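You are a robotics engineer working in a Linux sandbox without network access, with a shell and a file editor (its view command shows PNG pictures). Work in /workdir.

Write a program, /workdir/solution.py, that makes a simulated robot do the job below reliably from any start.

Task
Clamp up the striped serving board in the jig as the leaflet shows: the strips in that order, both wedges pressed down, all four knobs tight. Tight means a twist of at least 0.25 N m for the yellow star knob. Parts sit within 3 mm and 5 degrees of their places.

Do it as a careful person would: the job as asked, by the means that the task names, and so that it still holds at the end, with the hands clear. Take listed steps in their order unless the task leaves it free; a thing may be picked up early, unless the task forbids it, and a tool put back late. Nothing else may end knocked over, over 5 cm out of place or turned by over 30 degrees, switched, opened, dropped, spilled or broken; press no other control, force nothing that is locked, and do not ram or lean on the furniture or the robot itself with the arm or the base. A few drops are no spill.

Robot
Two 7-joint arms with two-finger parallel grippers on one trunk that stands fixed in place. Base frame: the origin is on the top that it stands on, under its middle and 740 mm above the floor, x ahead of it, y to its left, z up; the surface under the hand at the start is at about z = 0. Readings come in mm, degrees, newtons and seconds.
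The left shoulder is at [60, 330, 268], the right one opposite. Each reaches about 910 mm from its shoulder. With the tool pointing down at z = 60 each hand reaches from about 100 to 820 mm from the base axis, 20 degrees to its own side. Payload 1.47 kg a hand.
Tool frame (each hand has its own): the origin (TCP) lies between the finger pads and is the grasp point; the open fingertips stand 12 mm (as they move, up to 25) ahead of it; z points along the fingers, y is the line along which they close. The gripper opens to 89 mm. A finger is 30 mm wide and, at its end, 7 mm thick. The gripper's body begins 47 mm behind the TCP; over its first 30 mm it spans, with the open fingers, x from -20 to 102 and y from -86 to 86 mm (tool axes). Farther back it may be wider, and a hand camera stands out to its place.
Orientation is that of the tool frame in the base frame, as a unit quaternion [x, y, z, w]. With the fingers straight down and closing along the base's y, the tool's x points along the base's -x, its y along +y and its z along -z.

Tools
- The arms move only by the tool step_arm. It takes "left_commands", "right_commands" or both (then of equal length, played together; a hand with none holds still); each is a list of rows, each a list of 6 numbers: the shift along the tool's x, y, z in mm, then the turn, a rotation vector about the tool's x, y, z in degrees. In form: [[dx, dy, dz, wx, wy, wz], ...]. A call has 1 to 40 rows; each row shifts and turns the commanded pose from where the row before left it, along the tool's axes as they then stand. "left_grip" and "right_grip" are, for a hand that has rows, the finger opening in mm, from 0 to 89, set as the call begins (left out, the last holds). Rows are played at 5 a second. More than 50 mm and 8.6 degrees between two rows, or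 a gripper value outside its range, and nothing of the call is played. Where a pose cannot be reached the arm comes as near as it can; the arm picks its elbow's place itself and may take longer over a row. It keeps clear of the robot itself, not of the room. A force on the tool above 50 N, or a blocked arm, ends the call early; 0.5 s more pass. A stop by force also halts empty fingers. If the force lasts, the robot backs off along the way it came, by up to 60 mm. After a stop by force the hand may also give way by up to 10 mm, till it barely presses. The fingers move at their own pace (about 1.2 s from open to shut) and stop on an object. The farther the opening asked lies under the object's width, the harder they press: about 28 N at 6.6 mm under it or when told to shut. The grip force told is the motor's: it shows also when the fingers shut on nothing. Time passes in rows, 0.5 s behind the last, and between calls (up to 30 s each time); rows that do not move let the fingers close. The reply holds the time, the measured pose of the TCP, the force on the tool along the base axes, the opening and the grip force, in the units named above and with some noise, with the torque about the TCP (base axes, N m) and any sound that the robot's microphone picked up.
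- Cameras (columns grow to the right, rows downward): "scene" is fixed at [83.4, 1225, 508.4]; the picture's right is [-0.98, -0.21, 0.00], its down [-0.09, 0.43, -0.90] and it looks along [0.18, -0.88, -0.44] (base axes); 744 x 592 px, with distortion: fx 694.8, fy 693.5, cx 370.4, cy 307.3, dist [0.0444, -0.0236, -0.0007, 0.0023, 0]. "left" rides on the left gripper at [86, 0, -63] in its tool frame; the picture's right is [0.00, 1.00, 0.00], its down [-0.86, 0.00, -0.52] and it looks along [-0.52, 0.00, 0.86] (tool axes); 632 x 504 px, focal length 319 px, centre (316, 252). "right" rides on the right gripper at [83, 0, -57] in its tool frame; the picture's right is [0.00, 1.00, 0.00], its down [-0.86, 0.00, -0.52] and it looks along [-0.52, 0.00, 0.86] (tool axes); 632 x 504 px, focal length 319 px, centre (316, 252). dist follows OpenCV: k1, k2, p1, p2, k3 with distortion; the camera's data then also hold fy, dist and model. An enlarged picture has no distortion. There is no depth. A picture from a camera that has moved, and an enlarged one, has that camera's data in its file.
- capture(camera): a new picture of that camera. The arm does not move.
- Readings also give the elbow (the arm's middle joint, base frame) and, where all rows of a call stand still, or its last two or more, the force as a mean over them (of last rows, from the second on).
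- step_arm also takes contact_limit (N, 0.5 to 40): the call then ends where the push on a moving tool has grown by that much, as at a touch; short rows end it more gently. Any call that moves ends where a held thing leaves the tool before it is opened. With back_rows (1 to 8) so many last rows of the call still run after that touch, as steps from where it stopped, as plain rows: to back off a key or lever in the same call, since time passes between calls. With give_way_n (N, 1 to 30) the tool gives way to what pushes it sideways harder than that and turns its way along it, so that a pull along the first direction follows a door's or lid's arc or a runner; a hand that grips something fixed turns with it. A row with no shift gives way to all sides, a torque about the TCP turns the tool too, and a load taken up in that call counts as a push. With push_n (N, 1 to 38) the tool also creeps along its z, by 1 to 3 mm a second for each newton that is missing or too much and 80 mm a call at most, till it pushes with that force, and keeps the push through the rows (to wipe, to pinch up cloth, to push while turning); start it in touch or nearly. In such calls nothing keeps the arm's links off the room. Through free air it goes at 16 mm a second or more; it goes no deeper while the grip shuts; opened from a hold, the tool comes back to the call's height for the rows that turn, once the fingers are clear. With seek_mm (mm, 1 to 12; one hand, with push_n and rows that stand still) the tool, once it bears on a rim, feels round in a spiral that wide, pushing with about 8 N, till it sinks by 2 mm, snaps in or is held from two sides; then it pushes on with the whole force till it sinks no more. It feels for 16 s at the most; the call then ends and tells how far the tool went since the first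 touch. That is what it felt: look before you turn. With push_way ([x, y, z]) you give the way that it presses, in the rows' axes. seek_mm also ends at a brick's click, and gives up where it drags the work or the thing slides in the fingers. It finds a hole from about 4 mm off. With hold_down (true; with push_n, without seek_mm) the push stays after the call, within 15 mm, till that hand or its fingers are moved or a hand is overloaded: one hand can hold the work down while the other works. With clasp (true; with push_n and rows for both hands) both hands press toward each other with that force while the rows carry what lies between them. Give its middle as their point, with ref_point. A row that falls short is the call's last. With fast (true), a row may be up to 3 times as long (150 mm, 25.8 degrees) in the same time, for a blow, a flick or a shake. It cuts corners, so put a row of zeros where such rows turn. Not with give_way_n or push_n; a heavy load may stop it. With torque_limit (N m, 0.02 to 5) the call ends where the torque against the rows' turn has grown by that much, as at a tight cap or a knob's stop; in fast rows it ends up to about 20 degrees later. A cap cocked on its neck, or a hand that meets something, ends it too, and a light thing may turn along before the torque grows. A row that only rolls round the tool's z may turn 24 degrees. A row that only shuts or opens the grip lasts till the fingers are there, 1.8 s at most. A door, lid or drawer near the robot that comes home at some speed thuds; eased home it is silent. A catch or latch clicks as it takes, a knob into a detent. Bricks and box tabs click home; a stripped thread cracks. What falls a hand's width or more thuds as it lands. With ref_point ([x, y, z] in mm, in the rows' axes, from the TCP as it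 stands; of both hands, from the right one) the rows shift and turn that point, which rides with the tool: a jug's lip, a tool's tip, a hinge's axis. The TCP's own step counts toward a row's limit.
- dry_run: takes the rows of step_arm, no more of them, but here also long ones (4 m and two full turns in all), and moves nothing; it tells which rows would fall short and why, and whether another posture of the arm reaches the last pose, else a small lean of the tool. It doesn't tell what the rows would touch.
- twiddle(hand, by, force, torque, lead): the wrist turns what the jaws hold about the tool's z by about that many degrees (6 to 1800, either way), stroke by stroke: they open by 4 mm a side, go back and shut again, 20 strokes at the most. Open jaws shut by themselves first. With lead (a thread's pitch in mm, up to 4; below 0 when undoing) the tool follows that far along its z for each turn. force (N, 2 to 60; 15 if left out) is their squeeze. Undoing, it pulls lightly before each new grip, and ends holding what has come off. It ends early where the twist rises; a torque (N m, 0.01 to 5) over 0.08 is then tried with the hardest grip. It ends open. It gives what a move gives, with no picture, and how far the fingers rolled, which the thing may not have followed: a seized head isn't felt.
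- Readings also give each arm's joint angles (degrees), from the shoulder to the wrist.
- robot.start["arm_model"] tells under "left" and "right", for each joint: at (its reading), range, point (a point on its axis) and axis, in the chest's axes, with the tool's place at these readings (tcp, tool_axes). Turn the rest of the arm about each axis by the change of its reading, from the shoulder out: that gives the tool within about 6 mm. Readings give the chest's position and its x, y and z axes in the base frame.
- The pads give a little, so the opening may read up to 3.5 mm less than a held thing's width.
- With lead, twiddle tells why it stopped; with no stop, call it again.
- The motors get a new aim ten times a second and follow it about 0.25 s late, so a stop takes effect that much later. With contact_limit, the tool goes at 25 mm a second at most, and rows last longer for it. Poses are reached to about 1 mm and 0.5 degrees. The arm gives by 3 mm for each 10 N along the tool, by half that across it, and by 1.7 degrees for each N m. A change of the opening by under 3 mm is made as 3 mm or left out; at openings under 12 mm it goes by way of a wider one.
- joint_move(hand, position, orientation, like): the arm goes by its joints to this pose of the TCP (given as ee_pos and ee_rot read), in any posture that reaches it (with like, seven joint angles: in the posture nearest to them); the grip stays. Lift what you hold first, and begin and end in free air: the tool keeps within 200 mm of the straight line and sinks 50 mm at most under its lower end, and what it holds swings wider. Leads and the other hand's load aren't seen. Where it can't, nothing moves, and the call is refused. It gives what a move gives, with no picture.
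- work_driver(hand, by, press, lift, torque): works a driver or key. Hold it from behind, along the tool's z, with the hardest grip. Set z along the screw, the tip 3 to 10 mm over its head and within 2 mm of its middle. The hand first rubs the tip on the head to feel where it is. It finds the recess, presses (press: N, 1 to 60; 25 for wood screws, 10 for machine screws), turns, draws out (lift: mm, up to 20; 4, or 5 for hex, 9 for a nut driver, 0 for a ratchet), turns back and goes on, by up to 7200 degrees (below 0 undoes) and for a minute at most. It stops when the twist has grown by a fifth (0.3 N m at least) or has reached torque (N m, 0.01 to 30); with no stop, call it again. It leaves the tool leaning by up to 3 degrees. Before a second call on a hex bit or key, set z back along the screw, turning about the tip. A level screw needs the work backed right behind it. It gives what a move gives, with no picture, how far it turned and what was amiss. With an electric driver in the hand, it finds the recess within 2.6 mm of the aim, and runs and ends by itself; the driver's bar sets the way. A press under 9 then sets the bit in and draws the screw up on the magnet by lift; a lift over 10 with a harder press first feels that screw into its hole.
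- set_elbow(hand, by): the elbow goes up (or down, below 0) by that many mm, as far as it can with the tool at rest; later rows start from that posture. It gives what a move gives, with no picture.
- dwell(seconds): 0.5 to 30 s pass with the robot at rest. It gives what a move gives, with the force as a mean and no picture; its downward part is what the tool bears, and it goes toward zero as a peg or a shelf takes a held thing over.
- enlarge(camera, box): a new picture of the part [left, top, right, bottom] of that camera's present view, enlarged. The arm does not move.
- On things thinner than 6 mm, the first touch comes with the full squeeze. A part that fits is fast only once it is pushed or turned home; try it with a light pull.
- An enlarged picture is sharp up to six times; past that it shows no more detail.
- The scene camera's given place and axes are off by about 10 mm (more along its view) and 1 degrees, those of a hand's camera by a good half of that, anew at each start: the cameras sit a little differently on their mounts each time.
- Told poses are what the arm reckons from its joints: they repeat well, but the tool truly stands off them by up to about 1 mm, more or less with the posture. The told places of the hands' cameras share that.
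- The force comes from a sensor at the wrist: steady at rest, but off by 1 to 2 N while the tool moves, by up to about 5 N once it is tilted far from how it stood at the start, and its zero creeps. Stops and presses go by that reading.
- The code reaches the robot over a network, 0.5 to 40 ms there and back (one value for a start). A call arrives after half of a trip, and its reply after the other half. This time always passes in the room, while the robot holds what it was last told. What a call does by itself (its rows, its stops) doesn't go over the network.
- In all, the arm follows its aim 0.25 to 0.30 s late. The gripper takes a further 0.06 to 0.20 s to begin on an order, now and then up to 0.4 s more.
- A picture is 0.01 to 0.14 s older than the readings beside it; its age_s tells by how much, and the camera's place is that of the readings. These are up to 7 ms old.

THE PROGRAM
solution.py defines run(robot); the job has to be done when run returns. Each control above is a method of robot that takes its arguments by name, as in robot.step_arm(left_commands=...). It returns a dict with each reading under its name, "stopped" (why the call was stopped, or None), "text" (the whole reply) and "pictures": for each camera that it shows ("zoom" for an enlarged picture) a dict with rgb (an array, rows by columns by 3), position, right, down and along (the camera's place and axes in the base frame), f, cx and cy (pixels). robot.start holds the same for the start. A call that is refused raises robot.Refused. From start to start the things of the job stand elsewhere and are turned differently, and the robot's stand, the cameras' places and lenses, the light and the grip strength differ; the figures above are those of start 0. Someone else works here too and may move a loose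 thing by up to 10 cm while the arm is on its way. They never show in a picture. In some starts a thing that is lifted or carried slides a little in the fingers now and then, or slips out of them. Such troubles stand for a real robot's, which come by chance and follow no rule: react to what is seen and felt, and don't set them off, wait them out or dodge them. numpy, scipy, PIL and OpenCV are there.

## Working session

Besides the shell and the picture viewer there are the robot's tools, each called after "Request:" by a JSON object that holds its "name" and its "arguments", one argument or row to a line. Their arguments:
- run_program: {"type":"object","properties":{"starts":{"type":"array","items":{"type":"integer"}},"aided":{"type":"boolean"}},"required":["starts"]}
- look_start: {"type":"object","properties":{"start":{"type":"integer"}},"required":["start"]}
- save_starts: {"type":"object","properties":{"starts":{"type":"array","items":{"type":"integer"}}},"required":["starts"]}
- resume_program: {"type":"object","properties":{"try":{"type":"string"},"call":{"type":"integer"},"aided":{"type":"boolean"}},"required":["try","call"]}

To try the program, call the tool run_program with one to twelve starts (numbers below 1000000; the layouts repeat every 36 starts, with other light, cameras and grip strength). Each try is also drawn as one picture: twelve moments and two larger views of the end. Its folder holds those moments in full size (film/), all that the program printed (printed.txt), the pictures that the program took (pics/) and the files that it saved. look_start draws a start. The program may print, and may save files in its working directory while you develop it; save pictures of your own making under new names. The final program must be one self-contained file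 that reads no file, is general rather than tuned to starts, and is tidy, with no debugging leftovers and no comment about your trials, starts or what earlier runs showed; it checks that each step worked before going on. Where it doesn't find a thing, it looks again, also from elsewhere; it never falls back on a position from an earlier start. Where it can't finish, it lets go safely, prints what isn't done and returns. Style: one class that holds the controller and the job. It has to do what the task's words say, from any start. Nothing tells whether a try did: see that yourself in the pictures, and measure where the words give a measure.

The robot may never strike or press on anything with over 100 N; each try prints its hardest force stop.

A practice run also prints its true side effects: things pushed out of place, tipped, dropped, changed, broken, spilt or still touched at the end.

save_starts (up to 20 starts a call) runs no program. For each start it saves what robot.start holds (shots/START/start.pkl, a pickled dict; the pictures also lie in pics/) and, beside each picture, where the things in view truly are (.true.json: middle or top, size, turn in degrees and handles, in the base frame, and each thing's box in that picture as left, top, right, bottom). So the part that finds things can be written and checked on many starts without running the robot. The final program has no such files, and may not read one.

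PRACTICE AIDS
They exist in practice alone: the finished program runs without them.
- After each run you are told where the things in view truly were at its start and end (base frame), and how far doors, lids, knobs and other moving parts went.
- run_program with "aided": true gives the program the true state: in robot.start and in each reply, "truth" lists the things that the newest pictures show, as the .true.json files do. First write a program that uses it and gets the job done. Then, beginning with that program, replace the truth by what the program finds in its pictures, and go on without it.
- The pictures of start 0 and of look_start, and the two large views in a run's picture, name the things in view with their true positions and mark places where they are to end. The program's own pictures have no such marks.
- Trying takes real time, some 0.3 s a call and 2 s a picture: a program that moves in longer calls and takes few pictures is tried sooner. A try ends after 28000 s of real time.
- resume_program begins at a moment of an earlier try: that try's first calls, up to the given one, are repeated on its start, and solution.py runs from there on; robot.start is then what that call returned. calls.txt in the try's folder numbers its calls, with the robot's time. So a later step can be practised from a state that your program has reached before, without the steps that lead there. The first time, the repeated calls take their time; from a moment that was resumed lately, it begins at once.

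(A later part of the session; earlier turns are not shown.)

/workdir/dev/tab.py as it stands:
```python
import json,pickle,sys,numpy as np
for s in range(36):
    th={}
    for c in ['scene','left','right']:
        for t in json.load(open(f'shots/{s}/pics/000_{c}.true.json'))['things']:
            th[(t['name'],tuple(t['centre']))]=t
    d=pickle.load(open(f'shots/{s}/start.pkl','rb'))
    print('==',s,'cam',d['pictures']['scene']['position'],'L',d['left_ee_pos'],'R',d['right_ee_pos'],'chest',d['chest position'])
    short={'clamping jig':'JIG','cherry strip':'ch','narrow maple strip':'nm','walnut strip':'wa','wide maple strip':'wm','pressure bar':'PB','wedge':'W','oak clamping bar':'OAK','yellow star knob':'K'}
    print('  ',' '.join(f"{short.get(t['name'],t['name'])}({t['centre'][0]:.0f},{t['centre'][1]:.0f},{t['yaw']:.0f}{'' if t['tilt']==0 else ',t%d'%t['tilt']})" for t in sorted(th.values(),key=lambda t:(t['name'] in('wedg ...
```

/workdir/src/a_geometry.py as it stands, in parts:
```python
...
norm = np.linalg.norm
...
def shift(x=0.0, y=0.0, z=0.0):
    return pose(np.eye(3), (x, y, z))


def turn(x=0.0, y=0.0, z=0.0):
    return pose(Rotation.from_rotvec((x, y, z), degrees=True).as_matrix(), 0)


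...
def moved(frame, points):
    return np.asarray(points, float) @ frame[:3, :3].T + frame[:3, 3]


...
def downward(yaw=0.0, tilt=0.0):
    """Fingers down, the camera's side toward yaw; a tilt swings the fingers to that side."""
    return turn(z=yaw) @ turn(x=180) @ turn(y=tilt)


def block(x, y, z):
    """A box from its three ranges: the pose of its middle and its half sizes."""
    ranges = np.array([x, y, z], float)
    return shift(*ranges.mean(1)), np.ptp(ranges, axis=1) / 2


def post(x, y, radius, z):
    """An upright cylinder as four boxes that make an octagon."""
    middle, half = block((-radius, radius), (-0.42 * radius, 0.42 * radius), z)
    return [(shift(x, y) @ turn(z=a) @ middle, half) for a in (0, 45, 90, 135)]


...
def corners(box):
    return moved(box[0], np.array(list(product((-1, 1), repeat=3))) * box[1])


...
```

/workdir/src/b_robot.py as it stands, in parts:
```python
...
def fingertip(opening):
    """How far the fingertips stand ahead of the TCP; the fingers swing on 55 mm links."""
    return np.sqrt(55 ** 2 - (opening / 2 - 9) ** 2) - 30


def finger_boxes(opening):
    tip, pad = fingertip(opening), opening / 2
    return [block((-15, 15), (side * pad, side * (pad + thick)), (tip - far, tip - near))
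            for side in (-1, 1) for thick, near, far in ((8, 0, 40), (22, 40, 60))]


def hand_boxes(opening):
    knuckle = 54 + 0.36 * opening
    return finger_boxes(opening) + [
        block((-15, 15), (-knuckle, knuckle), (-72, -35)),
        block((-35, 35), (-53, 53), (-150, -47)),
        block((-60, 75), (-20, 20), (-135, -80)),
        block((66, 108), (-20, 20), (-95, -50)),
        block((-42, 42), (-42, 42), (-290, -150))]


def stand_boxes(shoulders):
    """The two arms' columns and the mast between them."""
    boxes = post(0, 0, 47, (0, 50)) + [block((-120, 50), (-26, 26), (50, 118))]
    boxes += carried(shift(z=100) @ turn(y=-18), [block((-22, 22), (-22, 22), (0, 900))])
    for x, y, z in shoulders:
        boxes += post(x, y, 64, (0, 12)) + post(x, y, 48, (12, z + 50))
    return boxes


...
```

Request:
{"name": "run_program", "arguments": {
  "starts": [1,2,3,5,7,8],
  "aided": true
}}

```text
start 1: the program ran to its end; ended at 126 s after 99 calls; force stops 0; side effects: none; picture: runs/014_start1/film.png
truly, at the start (base frame, mm): clamping jig middle [427.0, 17.0, 40.0], turned -176.0 degrees; cherry strip middle [375.0, 348.0, 13.0], turned -2.0 degrees; narrow maple strip middle [370.0, -163.0, 13.0], turned -7.0 degrees; walnut strip middle [456.0, 228.0, 13.0], turned 12.0 degrees; wide maple strip middle [335.0, 425.0, 13.0], turned -5.0 degrees; walnut strip middle [416.0, 493.0, 13.0], turned -3.0 degrees; narrow maple strip middle [433.0, 293.0, 13.0], turned -1.0 degrees; cherry strip middle [353.0, -442.0, 13.0], turned 173.0 degrees; pressure bar middle [326.0, -237.0, 22.0], turned 1.0 degrees; wedge middle [163.0, 46.0, 7.0], turned -48.0 degrees; oak clamping bar middle [359.0, -314.0, 9.0], turned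 -95.0 degrees; wedge middle [143.0, -201.0, 7.0], turned 47.0 degrees; oak clamping bar middle [365.0, -373.0, 9.0], turned -88.0 degrees; yellow star knob middle [217.0, 180.0, 11.0], turned 178.0 degrees; yellow star knob middle [232.0, 251.0, 11.0], turned -20.0 degrees; yellow star knob middle [209.0, 119.0, 11.0], turned 108.0 degrees
truly, at the end (base frame, mm): clamping jig middle [427.0, 17.0, 40.0], turned -176.0 degrees; cherry strip middle [375.0, 348.0, 13.0], turned -2.0 degrees; narrow maple strip middle [293.0, -179.0, 13.0], turned -8.0 degrees; walnut strip middle [457.0, 228.0, 13.0], turned 12.0 degrees; wide maple strip middle [335.0, 425.0, 13.0], turned -5.0 degrees; walnut strip middle [416.0, 494.0, 13.0], turned -3.0 degrees; narrow maple strip middle [433.0, 294.0, 13.0], turned -1.0 degrees; cherry strip middle [354.0, -442.0, 13.0], turned 173.0 degrees; pressure bar middle [326.0, -237.0, 22.0], turned 1.0 degrees; wedge middle [163.0, 46.0, 7.0], turned -48.0 degrees; oak clamping bar middle [359.0, -314.0, 9.0], turned -95.0 degrees; wedge middle [143.0, -201.0, 7.0], turned 47.0 degrees; oak clamping bar middle [365.0, -373.0, 9.0], turned -88.0 degrees; yellow star knob middle [217.0, 180.0, 11.0], turned 178.0 degrees; yellow star knob middle [232.0, 251.0, 11.0], turned -20.0 degrees; yellow star knob middle [209.0, 119.0, 11.0], turned 108.0 degrees

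start 2: the program ran to its end; ended at 105 s after 83 calls; force stops 0; side effects: none; picture: runs/014_start2/film.png
truly, at the start (base frame, mm): clamping jig middle [387.0, 150.0, 40.0], turned -90.0 degrees; cherry strip middle [356.0, 461.0, 13.0], turned 0.0 degrees; narrow maple strip middle [451.0, -47.0, 13.0], turned -6.0 degrees; walnut strip middle [366.0, 346.0, 13.0], turned -1.0 degrees; wide maple strip middle [243.0, 527.0, 13.0], turned -7.0 degrees; walnut strip middle [479.0, 631.0, 13.0], turned -180.0 degrees; narrow maple strip middle [388.0, 399.0, 13.0], turned -3.0 degrees; cherry strip middle [370.0, -110.0, 13.0], turned 0.0 degrees; pressure bar middle [395.0, -158.0, 22.0], turned 175.0 degrees; wedge middle [263.0, -247.0, 7.0], turned 178.0 degrees; oak clamping bar middle [437.0, -228.0, 9.0], turned 84.0 degrees; wedge middle [196.0, -122.0, 7.0], turned 52.0 degrees; oak clamping bar middle [472.0, -342.0, 9.0], turned -71.0 degrees; yellow star knob middle [103.0, 100.0, 11.0], turned -171.0 degrees; yellow star knob middle [101.0, 194.0, 11.0], turned 160.0 degrees; yellow star knob middle [140.0, -114.0, 11.0], turned 170.0 degrees
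truly, at the end (base frame, mm): clamping jig middle [387.0, 150.0, 40.0], turned -90.0 degrees; cherry strip middle [356.0, 462.0, 13.0], turned 0.0 degrees; narrow maple strip middle [452.0, -47.0, 13.0], turned -6.0 degrees; walnut strip middle [366.0, 346.0, 13.0], turned -1.0 degrees; wide maple strip middle [243.0, 527.0, 13.0], turned -7.0 degrees; walnut strip middle [479.0, 631.0, 13.0], turned -180.0 degrees; narrow maple strip middle [388.0, 398.0, 13.0], turned -3.0 degrees; cherry strip middle [370.0, -110.0, 13.0], turned 0.0 degrees; pressure bar middle [395.0, -158.0, 22.0], turned 175.0 degrees; wedge middle [263.0, -247.0, 7.0], turned 178.0 degrees; oak clamping bar middle [437.0, -228.0, 9.0], turned 84.0 degrees; wedge middle [196.0, -122.0, 7.0], turned 52.0 degrees; oak clamping bar middle [472.0, -342.0, 9.0], turned -71.0 degrees; yellow star knob middle [103.0, 100.0, 11.0], turned -171.0 degrees; yellow star knob middle [101.0, 194.0, 11.0], turned 160.0 degrees; yellow star knob middle [140.0, -114.0, 11.0], turned 170.0 degrees

start 3: the program ran to its end; ended at 115 s after 83 calls; force stops 0; side effects: none; picture: runs/014_start3/film.png
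truly, at the start (base frame, mm): clamping jig middle [387.0, 150.0, 40.0], turned -90.0 degrees; cherry strip middle [345.0, 452.0, 13.0], turned 3.0 degrees; narrow maple strip middle [398.0, -32.0, 13.0], turned 5.0 degrees; walnut strip middle [342.0, 350.0, 13.0], turned 2.0 degrees; wide maple strip middle [446.0, 524.0, 13.0], turned 8.0 degrees; walnut strip middle [371.0, 600.0, 13.0], turned 177.0 degrees; narrow maple strip middle [273.0, 389.0, 13.0], turned 178.0 degrees; cherry strip middle [400.0, -91.0, 13.0], turned 5.0 degrees; pressure bar middle [356.0, -159.0, 22.0], turned -6.0 degrees; wedge middle [184.0, 214.0, 7.0], turned -54.0 degrees; oak clamping bar middle [432.0, -217.0, 9.0], turned -87.0 degrees; wedge middle [115.0, -160.0, 7.0], turned -139.0 degrees; oak clamping bar middle [316.0, -318.0, 9.0], turned -79.0 degrees; yellow star knob middle [160.0, 310.0, 11.0], turned 22.0 degrees; yellow star knob middle [56.0, 154.0, 11.0], turned 51.0 degrees; yellow star knob middle [157.0, 119.0, 11.0], turned -130.0 degrees
truly, at the end (base frame, mm): clamping jig middle [387.0, 150.0, 40.0], turned -90.0 degrees; cherry strip middle [345.0, 453.0, 13.0], turned 3.0 degrees; narrow maple strip middle [397.0, -32.0, 13.0], turned 5.0 degrees; walnut strip middle [342.0, 350.0, 13.0], turned 2.0 degrees; wide maple strip middle [445.0, 525.0, 13.0], turned 8.0 degrees; walnut strip middle [372.0, 601.0, 13.0], turned 178.0 degrees; narrow maple strip middle [273.0, 389.0, 13.0], turned 178.0 degrees; cherry strip middle [400.0, -92.0, 13.0], turned 5.0 degrees; pressure bar middle [356.0, -159.0, 22.0], turned -6.0 degrees; wedge middle [184.0, 214.0, 7.0], turned -54.0 degrees; oak clamping bar middle [432.0, -217.0, 9.0], turned -87.0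 degrees; wedge middle [115.0, -160.0, 7.0], turned -139.0 degrees; oak clamping bar middle [316.0, -318.0, 9.0], turned -79.0 degrees; yellow star knob middle [160.0, 310.0, 11.0], turned 22.0 degrees; yellow star knob middle [56.0, 154.0, 11.0], turned 51.0 degrees; yellow star knob middle [157.0, 119.0, 11.0], turned -130.0 degrees

start 5: the program ran to its end; ended at 134 s after 99 calls; force stops 0; side effects: none; picture: runs/014_start5/film.png
truly, at the start (base frame, mm): clamping jig middle [433.0, 197.0, 40.0], turned 173.0 degrees; cherry strip middle [360.0, 474.0, 13.0], turned 2.0 degrees; narrow maple strip middle [380.0, 8.0, 13.0], turned -10.0 degrees; walnut strip middle [406.0, 380.0, 13.0], turned -7.0 degrees; wide maple strip middle [375.0, 565.0, 13.0], turned 0.0 degrees; walnut strip middle [305.0, 678.0, 13.0], turned -155.0 degrees; narrow maple strip middle [476.0, 432.0, 13.0], turned 1.0 degrees; cherry strip middle [385.0, -58.0, 13.0], turned 5.0 degrees; pressure bar middle [393.0, -118.0, 22.0], turned 4.0 degrees; wedge middle [216.0, -32.0, 7.0], turned -17.0 degrees; oak clamping bar middle [473.0, -181.0, 9.0], turned -87.0 degrees; oak clamping bar middle [458.0, -269.0, 9.0], turned -93.0 degrees; yellow star knob middle [163.0, 268.0, 11.0], turned 94.0 degrees; yellow star knob middle [179.0, 342.0, 11.0], turned -165.0 degrees; yellow star knob middle [189.0, 453.0, 11.0], turned -12.0 degrees; serving board leaflet middle [712.0, 196.0, 133.0], turned -89.0 degrees
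truly, at the end (base frame, mm): clamping jig middle [433.0, 197.0, 40.0], turned 173.0 degrees; cherry strip middle [361.0, 474.0, 13.0], turned 2.0 degrees; narrow maple strip middle [379.0, 8.0, 13.0], turned -10.0 degrees; walnut strip middle [406.0, 380.0, 13.0], turned -7.0 degrees; wide maple strip middle [377.0, 564.0, 13.0], turned 0.0 degrees; walnut strip middle [305.0, 677.0, 13.0], turned -155.0 degrees; narrow maple strip middle [476.0, 432.0, 13.0], turned 1.0 degrees; cherry strip middle [385.0, -58.0, 13.0], turned 5.0 degrees; pressure bar middle [393.0, -118.0, 22.0], turned 4.0 degrees; wedge middle [216.0, -32.0, 7.0], turned -17.0 degrees; oak clamping bar middle [473.0, -181.0, 9.0], turned -87.0 degrees; wedge middle [99.0, 97.0, 7.0], turned -122.0 degrees; oak clamping bar middle [458.0, -269.0, 9.0], turned -93.0 degrees; yellow star knob middle [163.0, 268.0, 11.0], turned 94.0 degrees; yellow star knob middle [179.0, 342.0, 11.0], turned -165.0 degrees; yellow star knob middle [189.0, 453.0, 11.0], turned -12.0 degrees

start 7: the program ran to its end; ended at 150 s after 115 calls; force stops 0; side effects: none; picture: runs/014_start7/film.png
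truly, at the start (base frame, mm): clamping jig middle [435.0, 141.0, 40.0], turned 178.0 degrees; cherry strip middle [365.0, 503.0, 13.0], turned -3.0 degrees; narrow maple strip middle [370.0, -10.0, 13.0], turned 0.0 degrees; walnut strip middle [400.0, 407.0, 13.0], turned -2.0 degrees; wide maple strip middle [344.0, 562.0, 13.0], turned -5.0 degrees; walnut strip middle [236.0, 670.0, 13.0], turned 22.0 degrees; narrow maple strip middle [388.0, 454.0, 13.0], turned -2.0 degrees; cherry strip middle [356.0, -58.0, 13.0], turned 3.0 degrees; pressure bar middle [402.0, -124.0, 22.0], turned 1.0 degrees; wedge middle [325.0, 349.0, 7.0], turned -114.0 degrees; oak clamping bar middle [326.0, -178.0, 9.0], turned -86.0 degrees; wedge middle [128.0, 229.0, 7.0], turned -152.0 degrees; oak clamping bar middle [364.0, -272.0, 9.0], turned 106.0 degrees; yellow star knob middle [187.0, 452.0, 11.0], turned -128.0 degrees; yellow star knob middle [224.0, 295.0, 11.0], turned -50.0 degrees; yellow star knob middle [438.0, 343.0, 11.0], turned 20.0 degrees
truly, at the end (base frame, mm): clamping jig middle [435.0, 141.0, 40.0], turned 178.0 degrees; cherry strip middle [362.0, 519.0, 13.0], turned 3.0 degrees; narrow maple strip middle [369.0, -10.0, 13.0], turned 0.0 degrees; walnut strip middle [399.0, 408.0, 13.0], turned -2.0 degrees; wide maple strip middle [344.0, 563.0, 13.0], turned -5.0 degrees; walnut strip middle [237.0, 670.0, 13.0], turned 22.0 degrees; narrow maple strip middle [388.0, 454.0, 13.0], turned -2.0 degrees; cherry strip middle [356.0, -59.0, 13.0], turned 3.0 degrees; pressure bar middle [402.0, -124.0, 22.0], turned 1.0 degrees; wedge middle [325.0, 349.0, 7.0], turned -114.0 degrees; oak clamping bar middle [326.0, -178.0, 9.0], turned -86.0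 degrees; wedge middle [128.0, 229.0, 7.0], turned -152.0 degrees; oak clamping bar middle [364.0, -272.0, 9.0], turned 106.0 degrees; yellow star knob middle [187.0, 452.0, 11.0], turned -128.0 degrees; yellow star knob middle [118.0, 111.0, 11.0], turned 11.0 degrees; yellow star knob middle [224.0, 295.0, 11.0], turned -50.0 degrees

start 8: the program ran to its end; ended at 154 s after 115 calls; force stops 0; side effects: none; picture: runs/014_start8/film.png
truly, at the start (base frame, mm): clamping jig middle [438.0, 166.0, 40.0], turned -94.0 degrees; cherry strip middle [367.0, 646.0, 13.0], turned -170.0 degrees; narrow maple strip middle [370.0, -60.0, 13.0], turned 0.0 degrees; walnut strip middle [439.0, 456.0, 13.0], turned 176.0 degrees; wide maple strip middle [370.0, 526.0, 13.0], turned -2.0 degrees; walnut strip middle [365.0, 586.0, 13.0], turned -1.0 degrees; narrow maple strip middle [400.0, 379.0, 13.0], turned -5.0 degrees; cherry strip middle [436.0, -109.0, 13.0], turned 178.0 degrees; pressure bar middle [355.0, -159.0, 22.0], turned 4.0 degrees; wedge middle [233.0, 130.0, 7.0], turned 78.0 degrees; oak clamping bar middle [346.0, -213.0, 9.0], turned -89.0 degrees; wedge middle [228.0, -46.0, 7.0], turned -45.0 degrees; oak clamping bar middle [397.0, -358.0, 9.0], turned 36.0 degrees; yellow star knob middle [269.0, 449.0, 11.0], turned -146.0 degrees; yellow star knob middle [153.0, 207.0, 11.0], turned 120.0 degrees; yellow star knob middle [193.0, 278.0, 11.0], turned -26.0 degrees
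truly, at the end (base frame, mm): clamping jig middle [438.0, 166.0, 40.0], turned -94.0 degrees; cherry strip middle [367.0, 646.0, 13.0], turned -170.0 degrees; narrow maple strip middle [370.0, -60.0, 13.0], turned 0.0 degrees; walnut strip middle [515.0, 466.0, 13.0], turned 176.0 degrees; wide maple strip middle [370.0, 527.0, 13.0], turned -2.0 degrees; walnut strip middle [366.0, 586.0, 13.0], turned -1.0 degrees; narrow maple strip middle [400.0, 380.0, 13.0], turned -5.0 degrees; cherry strip middle [435.0, -109.0, 13.0], turned 178.0 degrees; pressure bar middle [355.0, -159.0, 22.0], turned 4.0 degrees; wedge middle [233.0, 130.0, 7.0], turned 78.0 degrees; oak clamping bar middle [346.0, -213.0, 9.0], turned -89.0 degrees; wedge middle [228.0, -46.0, 7.0], turned -45.0 degrees; oak clamping bar middle [397.0, -358.0, 9.0], turned 36.0 degrees; yellow star knob middle [269.0, 449.0, 11.0], turned -146.0 degrees; yellow star knob middle [153.0, 207.0, 11.0], turned 120.0 degrees; yellow star knob middle [193.0, 278.0, 11.0], turned -26.0 degrees
```

```bash
cd /workdir; for d in runs/014_*; do echo == $d; grep -E 'REL|stopped|left the' $d/log.txt | grep -v '^set' | cut -c1-220 | awk '{printf "%s%s", ($0 ~ /look/ ? "\n" : " "), $0}' | sed -e 's/REL [a-z ]*strip//g; s/\.0//g'; echo; done
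```

```text
== runs/014_start1

 look 35.7 0 [([-0.4, -0.8, 148], np.float64(-0.2), 0, 13)]  lift 24.1 27.6 [([-0.6, 0.2, 18.4], np.float64(-0.2), 0, 118)]  far 24.1 27.6 [([-0.8, 0.4, 18.2], np.float64(0.2), 0, 117)]  back 24.1 27.3 [([-0.9, -0.4, 18.7], np.float64(0.1), 0, 117)]
 look 29.3 0.1 [([0, 0.5, 147.7], np.float64(0.1), 0, 13)]  lift 18 19.8 [([1.4, 0.1, 18.2], np.float64(-0.4), 0, 118)]  far 18 19.5 [([1.1, 0.2, 18.2], np.float64(0.4), 1, 118)]  back 18 20 [([0.8, 0.2, 18.1], np.float64(-0.2), 0, 117)]
 look 30.4 0 [([1, -0.2, 148], np.float64(-0.1), 0, 13)]  lift 18 19.7 [([-0.8, 0.4, 18.5], np.float64(-0.1), 0, 118)]  far 18 19.3 [([-0.9, -0.2, 18.7], np.float64(-0.2), 0, 117)]  back 18 19.6 [([-0.8, 0, 18.4], np.float64(0.3), 0, 117)]
 look 26.4 0 [([0.3, 0.5, 148.6], np.float64(0), 0, 13)]  lift 13.9 19.4 [([0.4, -0.1, 18], np.float64(0), 0, 118)]  far 13.9 18.3 [([0.8, -0.4, 17.9], np.float64(-0.2), 0, 118)]  back 13.9 18.4 [([-0, -0.5, 17.9], np.float64(0), 1, 117)]
 look 26.1 0 [([0.4, 0.4, 147.4], np.float64(-0), 0, 13)]  step_arm t 92.2 p [370.6, -162.9, 50] F [0.1, 0.3, 0.4] T [-05, 03, 01] o 26.1 0 j7 35.2 stop stopped in row 7 (right hand): the force on the tool changed by as much as was asked; the    lift 6.1 0.1 [([-73.8, 22.7, 122.6], np.float64(-0), 0, 13)]  far 6.1 0 [([-61.6, -17.5, 123.5], np.float64(-47.1), 0, 13)]  back 6.1 0 [([-74.1, 22.1, 122.2], np.float64(0.3), 0, 13)]
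 look 35.7 0 [([0.1, 0.3, 148], np.float64(-0.2), 0, 13)]  lift 24.1 27.3 [([-0.4, -0.2, 17.1], np.float64(-0.1), 0, 120)]  far 24.1 27.4 [([0, 0.2, 17.3], np.float64(0.3), 0, 118)]  back 24.1 26.9 [([0.2, 0.4, 17], np.float64(-0.1), 1, 119)]
== runs/014_start2

 look 35.7 0 [([0.4, 0.8, 148.2], np.float64(-0.2), 0, 13)]  lift 23.9 27.8 [([-0.2, 0.1, 18.7], np.float64(0), 0, 117)]  far 23.9 27.2 [([-0.4, -0.3, 18.5], np.float64(-0.4), 0, 117)]  back 23.9 27.5 [([-0.6, 0.6, 18.5], np.float64(0.3), 0, 118)]
 look 29.3 0 [([0.4, 0.2, 148], np.float64(0), 0, 13)]  lift 17.9 20 [([0.5, 0.8, 17.8], np.float64(0), 0, 119)]  far 17.9 19.6 [([0.2, -0.1, 18.5], np.float64(0.1), 0, 118)]  back 17.9 19.6 [([-0, 0.5, 18.6], np.float64(-0.3), 0, 117)]
 look 26.2 0.1 [([0, 0.6, 148.4], np.float64(-0), 0, 13)]  lift 14.1 18.4 [([-0.7, 0.3, 17.9], np.float64(0.2), 0, 118)]  far 14.1 18.2 [([-0.8, 0, 17.8], np.float64(-0.3), 0, 118)]  back 14.1 18.5 [([-0.8, -0, 18.3], np.float64(0.3), 0, 118)]
 look 25.8 0.1 [([0.5, 0.4, 147.6], np.float64(-0.2), 0, 13)]  lift 14.1 20.5 [([0.9, 0.1, 18.3], np.float64(0.2), 0, 118)]  far 14.1 20.6 [([0.2, -0.4, 18.9], np.float64(0.1), 0, 117)]  back 14.1 20.6 [([0.9, -0.1, 17.9], np.float64(-0.2), 0, 118)]
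 look 36.5 0.1 [([0.2, -0.5, 147.5], np.float64(0), 0, 13)]  lift 23.9 27.4 [([-0.2, 0.1, 18.3], np.float64(0.1), 0, 117)]  far 23.9 27.1 [([-0.7, 0.4, 18.1], np.float64(0), 0, 118)]  back 23.9 27.7 [([-0.6, 0.4, 18.5], np.float64(-0.2), 0, 118)]
== runs/014_start3

 look 36 0.1 [([-0.1, 0.6, 147.7], np.float64(0), 0, 13)]  lift 24 27.3 [([-0, -0.3, 18.3], np.float64(0), 0, 118)]  far 24 27.5 [([-0.2, 0.1, 17.7], np.float64(-0.3), 0, 118)]  back 24 27.4 [([-0.7, -0.7, 18.1], np.float64(0.3), 0, 119)]
 look 40.1 0.2 [([-0.3, 0.4, 147.1], np.float64(-0), 0, 13)]  lift 28.1 27.7 [([-1.2, -0.6, 18.8], np.float64(-0), 1, 117)]  far 28.1 27.8 [([-0.5, -1, 20.9], np.float64(-0), 1, 116)]  back 28.1 27.5 [([-0.5, -1.1, 20.2], np.float64(0.2), 0, 116)]
 look 30.5 0.1 [([-0.8, 0.3, 148], np.float64(0.1), 0, 13)]  lift 18 18.8 [([0.7, -0.2, 17.8], np.float64(0.1), 0, 118)]  far 18 19.3 [([0.8, -0.9, 17.6], np.float64(0.2), 0, 119)]  back 18 19.3 [([0.9, -0.2, 18.8], np.float64(0.1), 1, 116)]
 look 25.9 0.1 [([0.5, 0.4, 148], np.float64(0.1), 0, 13)]  lift 13.9 20.4 [([-0.3, 0.7, 19], np.float64(-0), 1, 117)]  far 13.9 20.3 [([-0.2, 0.2, 19.4], np.float64(0.2), 0, 116)]  back 13.9 20 [([-0.1, 0.7, 18.8], np.float64(-0.2), 1, 117)]
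 look 36.5 0.1 [([-0.3, 0.5, 148.3], np.float64(0.1), 0, 13)]  lift 24 27.5 [([-0.1, -0.2, 19.3], np.float64(-0), 0, 117)]  far 24 27.3 [([0.1, 0.3, 18.2], np.float64(0.3), 0, 117)]  back 24 27.3 [([-0.5, 0.1, 18.7], np.float64(-0.3), 0, 118)]
== runs/014_start5

 look 35.9 0 [([-1.1, -0.3, 147.7], np.float64(-0.1), 0, 13)]  lift 24.2 20.1 [([0.1, 0.4, 18], np.float64(0.1), 0, 118)]  far 24.2 20.4 [([0.4, 0.2, 18.5], np.float64(-0), 1, 118)]  back 24.2 20.1 [([0.5, 0.8, 18], np.float64(-0.3), 1, 118)]
 look 26.5 0 [([-0, -0.1, 148.2], np.float64(-0.2), 0, 13)]  lift 14 17.9 [([-0.4, 0.3, 19.2], np.float64(0.3), 0, 117)]  far 14 17.1 [([0.4, -0.1, 18.8], np.float64(-0.2), 0, 117)]  back 14 17.5 [([-0.6, 0.5, 19], np.float64(0.2), 0, 118)]
 look 30.4 0.1 [([0.7, 0.5, 147.7], np.float64(0.2), 0, 13)]  lift 17.9 18.6 [([0.6, 0.6, 17.7], np.float64(-0), 0, 118)]  far 17.9 19.1 [([0.5, 0.7, 18.3], np.float64(-0), 0, 118)]  back 17.9 18.9 [([0.7, 0.2, 18.7], np.float64(-0.5), 0, 118)]
 look 40.6 0 [([-0.2, -0.9, 147.5], np.float64(-0.1), 0, 13)]  lift 28.1 22.1 [([0.1, 0.2, 19], np.float64(0.2), 0, 117)]  far 28.1 21.4 [([-0.1, 0.2, 19.2], np.float64(-0.1), 1, 116)]  back 28.1 21.7 [([0.4, 0.7, 19.4], np.float64(-0.2), 0, 117)]
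 look 30.4 0 [([0.5, -0.6, 148.4], np.float64(0), 0, 13)]  lift 17.9 19 [([0.2, -0.4, 17.7], np.float64(0), 0, 119)]  far 17.9 18.4 [([-0.9, 0.3, 18.2], np.float64(-0), 0, 117)]  back 17.9 19.3 [([-0.2, 0.7, 17.8], np.float64(-0.4), 0, 118)]
 look 35.9 0 [([0.3, -0.4, 147.5], np.float64(-0), 0, 13)]  lift 24.2 21 [([0, -0.1, 18.1], np.float64(-0), 0, 117)]  far 24.2 20.3 [([-0.7, -0.3, 18.9], np.float64(0.3), 1, 118)]  back 24.2 20.6 [([-0, 0.4, 19.2], np.float64(-0.2), 0, 117)]
== runs/014_start7

 look 35.5 0.1 [([0.2, -0, 147.7], np.float64(-0), 0, 13)]  step_arm t 15.8 p [365.6, 503.7, 136.4] F [-0.1, -0.3, -0.4] T [05, -01, 0] o 16.1 0 j7 -32.4 stop stopped in row 3 (left hand): the held thing left the tool; the commanded pose is now the    lift 16.1 0 [([-5.4, -15.3, 123.4], np.float64(6), 0, 13)]  far 16.1 0.2 [([139.7, 156.3, 122.3], np.float64(43), 0, 13)]  back 16.1 0 [([-5.8, -16.5, 121.9], np.float64(6.1), 0, 13)]
 look 28.8 0.1 [([-0.2, 0.9, 147.9], np.float64(0.2), 0, 13)]  lift 18 21.1 [([-0.5, -0.5, 18.4], np.float64(-0.3), 0, 118)]  far 18 21.1 [([-0.5, -0.2, 17.7], np.float64(0.3), 1, 119)]  back 18 21.1 [([-0.8, -0.2, 17.6], np.float64(-0.2), 0, 117)]
 look 40.3 0.1 [([-0.8, -0.1, 147.7], np.float64(0), 0, 13)]  step_arm t 53.9 p [345.5, 563.2, 41.4] F [0.2, -0.1, 0.3] T [02, 02, 0] o 40.3 0 j7 -44.2 stop stopped in row 9 (left hand): the force on the tool changed by as much as was asked; the c   lift 28.1 27.2 [([-0.8, -0.5, 29.2], np.float64(-0.1), 0, 107)]  far 28.1 27.2 [([-0.9, -0.7, 29], np.float64(-0), 0, 108)]  back 28.1 27.7 [([-1, -0.4, 29.5], np.float64(0), 0, 105)]
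 look 30.5 0.1 [([-0.4, 1.1, 148.6], np.float64(-0.1), 0, 13)]  lift 18 19.2 [([0.5, -0.6, 18.6], np.float64(0.3), 1, 118)]  far 18 19.7 [([0.9, -0.3, 18.4], np.float64(-0.1), 0, 119)]  back 18 19.6 [([0.2, -0.6, 18.7], np.float64(-0), 0, 119)]
 look 26.4 0 [([0.4, 0.5, 148.3], np.float64(0.1), 0, 13)]  lift 13.9 18.7 [([0.1, -0.4, 18.2], np.float64(-0.1), 0, 118)]  far 13.9 18.5 [([0.5, -0.6, 19], np.float64(0.1), 0, 118)]  back 13.9 17.6 [([-0, -0.3, 18.3], np.float64(-0.2), 0, 117)]
 look 25.9 0.1 [([-0.2, -0.5, 147.6], np.float64(0.2), 0, 13)]  lift 13.9 22.4 [([-0.1, 0.2, 18.1], np.float64(0.1), 0, 119)]  far 13.9 22.1 [([-0.3, 0.2, 17.7], np.float64(-0.2), 0, 117)]  back 13.9 21.7 [([-0.1, 0.4, 17.5], np.float64(0.2), 0, 118)]
 look 36 0.1 [([-0.8, -0.5, 147.8], np.float64(-0.1), 0, 13)]  lift 24 27.7 [([0.3, -0.3, 17.5], np.float64(0), 1, 118)]  far 24 27.6 [([-0.2, -0.1, 17.9], np.float64(0.1), 1, 119)]  back 24 28.1 [([0.5, -0.5, 18.1], np.float64(0), 0, 117)]
== runs/014_start8

 look 35.6 0.1 [([-0.3, -0.2, 148.1], np.float64(0), 0, 13)]  lift 24 21.6 [([1.2, -0.5, 18.5], np.float64(0), 0, 118)]  far 24 21.9 [([1, 0, 18.5], np.float64(-0.1), 0, 118)]  back 24 21.6 [([1.4, -0.3, 18.6], np.float64(0), 0, 116)]
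 look 29.2 0 [([-0.3, 0.3, 147.6], np.float64(-0.1), 0, 13)]  step_arm t 35.6 p [439.1, 455, 50] F [-0.7, -0.8, 2.3] T [03, -02, 0] o 29.2 0.1 j7 -22.1 stop stopped in row 7 (left hand): the force on the tool changed by as much as was asked; the c   lift 10 0 [([74.5, -15.1, 122.5], np.float64(0.1), 0, 13)]  far 10 0 [([-75.3, -346.9, 123], np.float64(35.9), 0, 13)]  back 10 0.1 [([75.8, -13.2, 122.4], np.float64(0.1), 0, 13)]
 look 40.4 0.1 [([-0.3, 0.3, 148], np.float64(0.1), 0, 13)]  lift 28 21.3 [([0.7, -0.2, 19.1], np.float64(0.1), 0, 116)]  far 28 21.9 [([0.6, 0.6, 19.2], np.float64(0.1), 0, 119)]  back 28 22.1 [([-0.1, -0.1, 19], np.float64(0.1), 0, 116)]
 look 30.4 0.1 [([-0.1, -0.4, 148.3], np.float64(-0.1), 0, 13)]  lift 18 23.3 [([0.6, -0.3, 17.2], np.float64(-0.3), 0, 118)]  far 18 22.9 [([0.5, -0.4, 18.3], np.float64(-0), 0, 118)]  back 18 22.9 [([0.1, 0.1, 17.8], np.float64(0.3), 0, 118)]
 look 26 0.1 [([0.4, -0.4, 148.5], np.float64(0), 0, 13)]  lift 14 22.5 [([0.5, -0.7, 18.4], np.float64(0), 0, 118)]  far 14 23.4 [([0.9, -0.4, 18.9], np.float64(-0.2), 1, 117)]  back 14 23.1 [([0.5, -0.4, 18.4], np.float64(0), 0, 119)]
 look 25.6 0 [([-0.2, 0.7, 147.8], np.float64(0.1), 0, 13)]  lift 14 23.1 [([0.4, -0.3, 18], np.float64(-0.1), 0, 118)]  far 14 22.4 [([1.3, -0.1, 17.7], np.float64(0.2), 0, 118)]  back 14 22.6 [([0, -0.7, 18.1], np.float64(-0.1), 0, 118)]
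 look 36 0 [([0.2, -0, 147.7], np.float64(-0.2), 0, 13)]  lift 24 22.3 [([-1, -0.5, 18.1], np.float64(-0.2), 0, 118)]  far 24 21.6 [([-1.2, -0, 18.4], np.float64(0.3), 0, 117)]  back 24 21.8 [([-0.8, 0.2, 17.9], np.float64(0.1), 0, 118)]
```

```bash
cd /workdir
cat dev/cal0.py | head -60; python dev/tab.py | grep '^==' | cut -c1-170 | head -14
```

```text
import pickle,numpy as np,cv2,glob,sys
from scipy.optimize import least_squares
from scipy.spatial.transform import Rotation as Rot
np.set_printoptions(suppress=True,precision=2,linewidth=150)
V=[pickle.load(open(f,'rb')) for f in sorted(glob.glob('runs/005_start0/v_*.pkl'))]
def axes(v): return np.array([v['right'],v['down'],v['along']]).T
M0=np.array([[0,1,0],[-.856,0,-.517],[-.517,0,.856]]).T
def cam(v,m,mode):
    A=axes(v); Rt=A@M0.T
    p=(v['tcp']+Rt@np.array([86,0,-63.]) if mode==0 else v['position'])+Rt@m[:3]
    return p,A@Rot.from_rotvec(m[3:6],degrees=True).as_matrix()
def proj(v,m,mode,P):
    p,A=cam(v,m,mode);c=(P-p)@A
    return c[...,:2]/c[...,2:]*v['f']+[v['cx'],v['cy']],c[...,2]
S=np.array([[387+y,200-x,45.] for x in(-135,0,135) for y in(-108,108)])
obs=[]
for i,v in enumerate(V):
    uv,z=proj(v,np.zeros(6),1,S)
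    im=v['rgb'].astype(float)
    for j in range(6):
        u=uv[j]; r=int(16*319/z[j])+2
        if z[j]<50 or not(r<u[0]<632-r and r<u[1]<504-r):continue
        x0,y0=int(u[0])-r,int(u[1])-r
        w=im[y0:y0+2*r,x0:x0+2*r]
        b=(w[...,2]-w[...,0])/(w.sum(2)+30)
        if np.median(b)<.04: continue
        m=(b<np.percentile(b,70)*.5).astype(np.uint8)
        print(i,j,np.round(u),np.median(b).round(2),m.sum(),int(np.pi*(4*319/z[j])**2))
        n,l,st,ce=cv2.connectedComponentsWithStats(m)
        ex=np.pi*(4*319/z[j])**2
        for k in range(1,n):
            if .4*ex<st[k,4]<1.6*ex and st[k,0]>0 and st[k,1]>0 and st[k,0]+st[k,2]<2*r and st[k,1]+st[k,3]<2*r:
                obs.append((i,j,ce[k]+[x0,y0]));break
print(len(obs))
for mode in(0,1):
  for off in (0,.5):
    def res(x): return np.concatenate([proj(V[i],x[:6],mode,x[6:].reshape(6,3)[j])[0]-u-off for i,j,u in obs])
    r=least_squares(res,np.r_[np.zeros(6),S.ravel()],loss='soft_l1',f_scale=.5)
    print(mode,off,r.x[:6],np.sqrt(np.mean(r.fun**2)),np.median(abs(r.fun)));print(r.x[6:].reshape(6,3)-[387,200,0])
    if off==.5: print([(i,j,tuple(np.round(e,1).tolist())) for (i,j,u),e in zip(obs,r.fun.reshape(-1,2))])
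== 0 cam [  83.4 1225.   508.4] L [409.0, 522.2, 302.3] R [461.2, 37.2, 348.9] chest [-0.1, 0.1, 268.0]
== 1 cam [ 115.4 -912.2  506.3] L [380.3, 263.6, 311.9] R [436.4, -153.4, 259.3] chest [-0.1, -0.1, 268.2]
== 2 cam [-317.6 -330.9  900.3] L [410.8, 213.6, 294.3] R [368.6, -131.9, 351.1] chest [-0.0, 0.0, 268.0]
== 3 cam [ 196.7 -804.3  470.4] L [363.9, 525.0, 359.2] R [461.7, 26.9, 281.5] chest [-0.1, 0.1, 268.0]
== 4 cam [ 132.9 -747.1  465.3] L [68.7, 730.3, 324.7] R [459.1, 57.9, 257.6] chest [-0.1, 0.1, 267.9]
== 5 cam [ -15.4 1171.7  530. ] L [378.2, 464.5, 308.9] R [462.6, 16.7, 336.4] chest [0.0, -0.2, 268.1]
== 6 cam [127.6 796.9 553.1] L [461.7, 31.5, 303.1] R [415.4, -467.0, 281.9] chest [0.2, 0.2, 268.0]
== 7 cam [  -4.4 1082.1  589.9] L [405.9, 495.6, 292.5] R [454.5, 84.6, 294.8] chest [0.1, -0.0, 268.0]
== 8 cam [ -51.  1029.6  579.9] L [410.0, 500.1, 259.6] R [461.8, 32.9, 350.9] chest [-0.1, -0.0, 267.9]
== 9 cam [  54.8   17.3 1212.2] L [386.4, 65.8, 314.2] R [424.0, -342.4, 254.7] chest [-0.0, 0.1, 268.0]
== 10 cam [-280.9  440.9 1050.2] L [382.2, 261.1, 285.6] R [381.1, -88.9, 343.8] chest [-0.2, -0.0, 267.8]
== 11 cam [ -404.2 -1254.2   552.1] L [452.0, 98.1, 270.8] R [455.0, -364.8, 287.9] chest [-0.1, 0.0, 267.9]
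== 12 cam [-102.9  -26.6 1207.8] L [354.1, 297.8, 352.4] R [390.3, -29.3, 309.7] chest [-0.0, 0.0, 268.0]
== 13 cam [-1175.1 -1824.9  1007.6] L [462.8, 2.2, 331.8] R [337.6, -316.3, 351.3] chest [-0.0, -0.1, 268.1]
```

```bash
cd /workdir; python - <<'EOF'
import re
s=open('src/b_robot.py').read()
a=s.index('def finger_boxes'); b=s.index('def stand_boxes')
s=s[:a]+'''def hand_boxes(opening):
    """Finger plates, their ribs and hinges, then knuckles, body, camera and wrist."""
    tip, pad, knuckle = fingertip(opening), opening / 2, 54 + 0.36 * opening
    fingers = [block((-wide, wide), (side * pad, side * (pad + thick)), (tip - far, tip - near))
               for wide, thick, near, far in ((15, 7.2, 0, 40), (10, 13.3, 8, 40), (15, 22, 40, 60))
               for side in (-1, 1)]
    return fingers + [block((-15, 15), (-knuckle, knuckle), (-72, -35)),
                      block((-35, 35), (-53, 53), (-150, -47)),
                      block((-60, 75), (-20, 20), (-135, -80)),
                      block((66, 108), (-20, 20), (-95, -50)),
                      block((-42, 42), (-42, 42), (-290, -150))]


'''+s[b:]
open('src/b_robot.py','w').write(s)
EOF
cat > src/c_things.py <<'EOF'


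# ---------------------------------------------------------------- the jig and the parts

# The jig's frame lies on the table under its middle, with y toward the fixed fence.
FLOOR, FENCE, BOARD, STUD_TOP = 28.0, 93.0, 53.0, 79.0
SCREWS = np.array([(x, y, 50.5) for x in (-135, 0, 135) for y in (-108, 108)])
STUDS = [(x, y) for x in (-96, 96) for y in (-108, 108)]
GUIDES = (-50, 50)
JIG = ([block((-150, 150), (-123, 123), (0, FLOOR))]
       + [block((-150, 150), (s * FENCE, s * 123), (FLOOR, 50.5)) for s in (-1, 1)]
       + [block((s * 128, s * 140), (-FENCE, FENCE), (FLOOR, 38)) for s in (-1, 1)]
       + [block((x - 18, x + 18), (-FENCE, -79), (FLOOR, 58)) for x in GUIDES]
       + [block((x - 4, x + 4), (y - 4, y + 4), (50, STUD_TOP)) for x, y in STUDS])


def ring(radii, angles, z):
    angles = np.radians(angles)
    return np.c_[radii * np.cos(angles), radii * np.sin(angles), np.full(len(angles), z)]


def knob_solids():
    """The hub and five lobes, one of them along y."""
    spread = np.arange(-36, 37, 12)
    radii = 17.0 + 1.6 * np.cos(np.radians(5 * spread))
    solids = [np.vstack([ring(10.5, np.arange(0, 360, 30), z) for z in (-11, -3)])]
    for lobe in range(90, 450, 72):
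        levels = [ring(radii * share, lobe + spread, z)
                  for share, z in ((1, -3), (1, 9), (0.9, 11))]
        solids.append(np.vstack(levels + [(0, 0, -3), (0, 0, 11)]))
    return solids


def stack_planes(solids):
    """The planes of several convex solids, repeated to one length."""
    longest = max(map(len, solids))
    return np.array([np.resize(planes, (longest, 4)) for planes in solids])


def edge_samples(solids):
    """Points along the solids' edges with the edge's way and the normals of its two faces."""
    hulls, rows = [ConvexHull(solid) for solid in solids], []
    for hull in hulls:
        for face, (corner, neighbours) in enumerate(zip(hull.simplices, hull.neighbors)):
            for k, other in enumerate(neighbours):
                first, second = hull.equations[[face, other], :3]
                if other < face or first @ second > 0.999:
                    continue
                start, end = hull.points[np.delete(corner, k)]
                length = norm(end - start)
                count = max(1, round(length / (6 if length > 100 else 3)))
                rows += [(start + (end - start) * (i + 0.5) / count, (end - start) / length,
                          first, second) for i in range(count)]
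    planes = stack_planes([np.unique(hull.equations.round(4), axis=0) for hull in hulls])
    rows = np.array(rows)
    outside = rows[:, 0] + 0.3 * (rows[:, 2] + rows[:, 3])
    buried = (np.einsum("skj,nj->nsk", planes[..., :3], outside) + planes[..., 3] < 0).all(2).any(1)
    return rows[~buried], planes


def grasps(sections):
    """Tool poses round each section (its frame closes along y), with widths and costs."""
    frames, widths, costs = [], [], []
    for section, width, cost in sections:
        for angle, depth, camera in product(range(0, 360, 15), (6, 2, -2, -6), (0, 180)):
            frames.append(section @ turn(y=angle) @ downward(camera)
                          @ shift(z=depth - fingertip(width)))
            widths.append(width)
            costs.append(cost + (6 - depth) / 8)
    return Record(frame=np.array(frames), width=np.array(widths, float), cost=np.array(costs))


def part_kind(name, colour, count, boxes, rests, twins, sections, solids=None):
    """Rests are the ways it can lie on the table, twins the turns that leave it the same."""
    solids = solids or [corners(box) for box in boxes]
    points = np.vstack(solids)
    edges, planes = edge_samples(solids)
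    return Record(name=name, colour=colour, count=count, boxes=boxes, points=points, edges=edges,
                  planes=planes, twins=twins, grasps=grasps(sections), size=np.ptp(points, axis=0),
                  rests=[shift(z=-moved(rest, points)[:, 2].min()) @ rest for rest in rests])


def bar_kind(name, colour, count, length, width, height):
    box = shift(), np.array([length, width, height]) / 2
    sections = [(shift(x) @ turn(x=roll), across, abs(x) / 90)
                for x in (0, -45, 45, -80, 80) for roll, across in ((0, width), (90, height))]
    return part_kind(name, colour, count, [box], [shift(), turn(x=90)],
                     [shift(), turn(z=180), turn(x=180), turn(y=180)], sections)


CHERRY = bar_kind("cherry strip", "cherry", 2, 250, 24, 25)
NARROW = bar_kind("narrow maple strip", "maple", 2, 250, 14, 25)
WALNUT = bar_kind("walnut strip", "walnut", 2, 250, 18, 25)
WIDE = bar_kind("wide maple strip", "maple", 1, 250, 28, 25)
OAK = bar_kind("oak bar", "oak", 2, 248, 28, 18)
PRESSURE_BAR = part_kind(
    "pressure bar", "green", 1,
    [block((-125, 125), (-10, 10), (-12, 12)), block((-25, 25), (-7, 7), (12, 32))],
    [shift(), turn(x=90)], [shift(), turn(z=180)],
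    [(shift(z=21), 14, 0)] + [(shift(x) @ turn(x=roll), across, 1) for x in (-60, 60)
                              for roll, across in ((0, 20), (90, 24))])
WEDGE = part_kind(
    "wedge", "red", 2,
    [block((-12, 12), (-11.5, 11.5), (0, 30)), block((-12, 12), (-7.3, 11.5), (-30, 0))],
    [turn(x=82), turn(x=-90), shift(), turn(x=180), turn(y=90), turn(y=-90)], [shift()],
    [(shift(0, 3, z) @ turn(z=90), 24, cost) for z, cost in ((14, 0), (20, 0.3), (0, 0.3))]
    + [(shift(0, 3, 0) @ turn(x=90), 60, 1)],
    [np.array([(x, y, z) for x in (-12, 12)
               for y, z in ((11.5, 30), (11.5, -30), (-3.1, -30), (-11.5, 30))])])
KNOB = part_kind(
    "knob", "yellow", 4, post(0, 0, 18, (-3, 11)) + post(0, 0, 10.5, (-11, -3)),
    [shift(), turn(x=180), turn(x=90)], [turn(z=a) for a in range(0, 360, 72)],
    [(shift(z=4) @ turn(z=a), 35.5, 0) for a in range(0, 360, 72)], knob_solids())
STAND = part_kind("wedge stand", "oak", 1, [block((-50, 50), (-22, 22), (-15, 15))],
                  [shift()], [shift(), turn(z=180)], [])
KINDS = (CHERRY, NARROW, WALNUT, WIDE, OAK, PRESSURE_BAR, WEDGE, KNOB, STAND)
STRIPS = (CHERRY, NARROW, WALNUT, WIDE, WALNUT, NARROW, CHERRY)
EOF
cat > dev/off.py <<'EOF'
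"""offline helpers: exec the source pieces, load saved views"""
import glob,pickle,sys,time,numpy as np
np.set_printoptions(suppress=True,precision=2,linewidth=170)
SRC=''.join(open(f).read() for f in sorted(glob.glob('/workdir/src/[a-z]_*.py')))
exec(compile(SRC,'solution_src','exec'),globals())
TK={'cherry strip':CHERRY,'narrow maple strip':NARROW,'walnut strip':WALNUT,'wide maple strip':WIDE,'oak clamping bar':OAK,'pressure bar':PRESSURE_BAR,'wedge':WEDGE,'yellow star knob':KNOB,'wedge stand':STAND}
def true_pose(t):
    k=TK[t['name']]; c=np.array(t['centre']); a=t['yaw']
    if k is OAK: a+=90
    if k is PRESSURE_BAR: c=c-[0,0,10]
    T=shift(*c)@turn(z=a)@turn(x=t['tilt'] if k is WEDGE else 0)
    if k in (CHERRY,NARROW,WALNUT,WIDE) and T[2,3]==13: T[2,3]=12.5
    return T
def truth_of(V):
    th={}
    for v in V:
        for t in v['truth'] or []: th[(t['name'],tuple(t['centre']))]=t
    return list(th.values())
STARTS=(4,6,11,13,15,16,24,27,32,34)
def load(s): return pickle.load(open(f'/workdir/runs/008_start{s}/views.pkl','rb'))
EOF
cat > /tmp/a.py <<'EOF'
exec(open('/workdir/dev/off.py').read())
import matplotlib
EOF
time python /tmp/a.py; python -c "
exec(open('/workdir/dev/off.py').read())
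for k in KINDS: print(k.name,k.edges.shape,k.planes.shape,k.grasps.frame.shape,k.size,[r[2,3].round(1) for r in k.rests])"
```

```text
cherry strip (232, 4, 3) (1, 6, 4) (1920, 4, 4) [250.  24.  25.] [np.float64(12.5), np.float64(12.0)]
narrow maple strip (220, 4, 3) (1, 6, 4) (1920, 4, 4) [250.  14.  25.] [np.float64(12.5), np.float64(7.0)]
walnut strip (224, 4, 3) (1, 6, 4) (1920, 4, 4) [250.  18.  25.] [np.float64(12.5), np.float64(9.0)]
wide maple strip (236, 4, 3) (1, 6, 4) (1920, 4, 4) [250.  28.  25.] [np.float64(12.5), np.float64(14.0)]
oak bar (224, 4, 3) (1, 6, 4) (1920, 4, 4) [248.  28.  18.] [np.float64(9.0), np.float64(14.0)]
pressure bar (300, 4, 3) (2, 6, 4) (960, 4, 4) [250.  20.  44.] [np.float64(12.0), np.float64(10.0)]
wedge (138, 4, 3) (1, 6, 4) (768, 4, 4) [24. 23. 60.] [np.float64(7.2), np.float64(11.5), np.float64(30.0), np.float64(30.0), np.float64(12.0), np.float64(12.0)]
knob (350, 4, 3) (6, 16, 4) (960, 4, 4) [35.4  34.86 22.  ] [np.float64(11.0), np.float64(11.0), np.float64(16.3)]
wedge stand (232, 4, 3) (1, 6, 4) (0,) [100.  44.  30.] [np.float64(15.0)]Traceback (most recent call last):
  File "/tmp/a.py", line 2, in <module>
    import matplotlib
ModuleNotFoundError: No module named 'matplotlib'

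real	0m1.279s
user	0m1.121s
sys	0m0.126s
```

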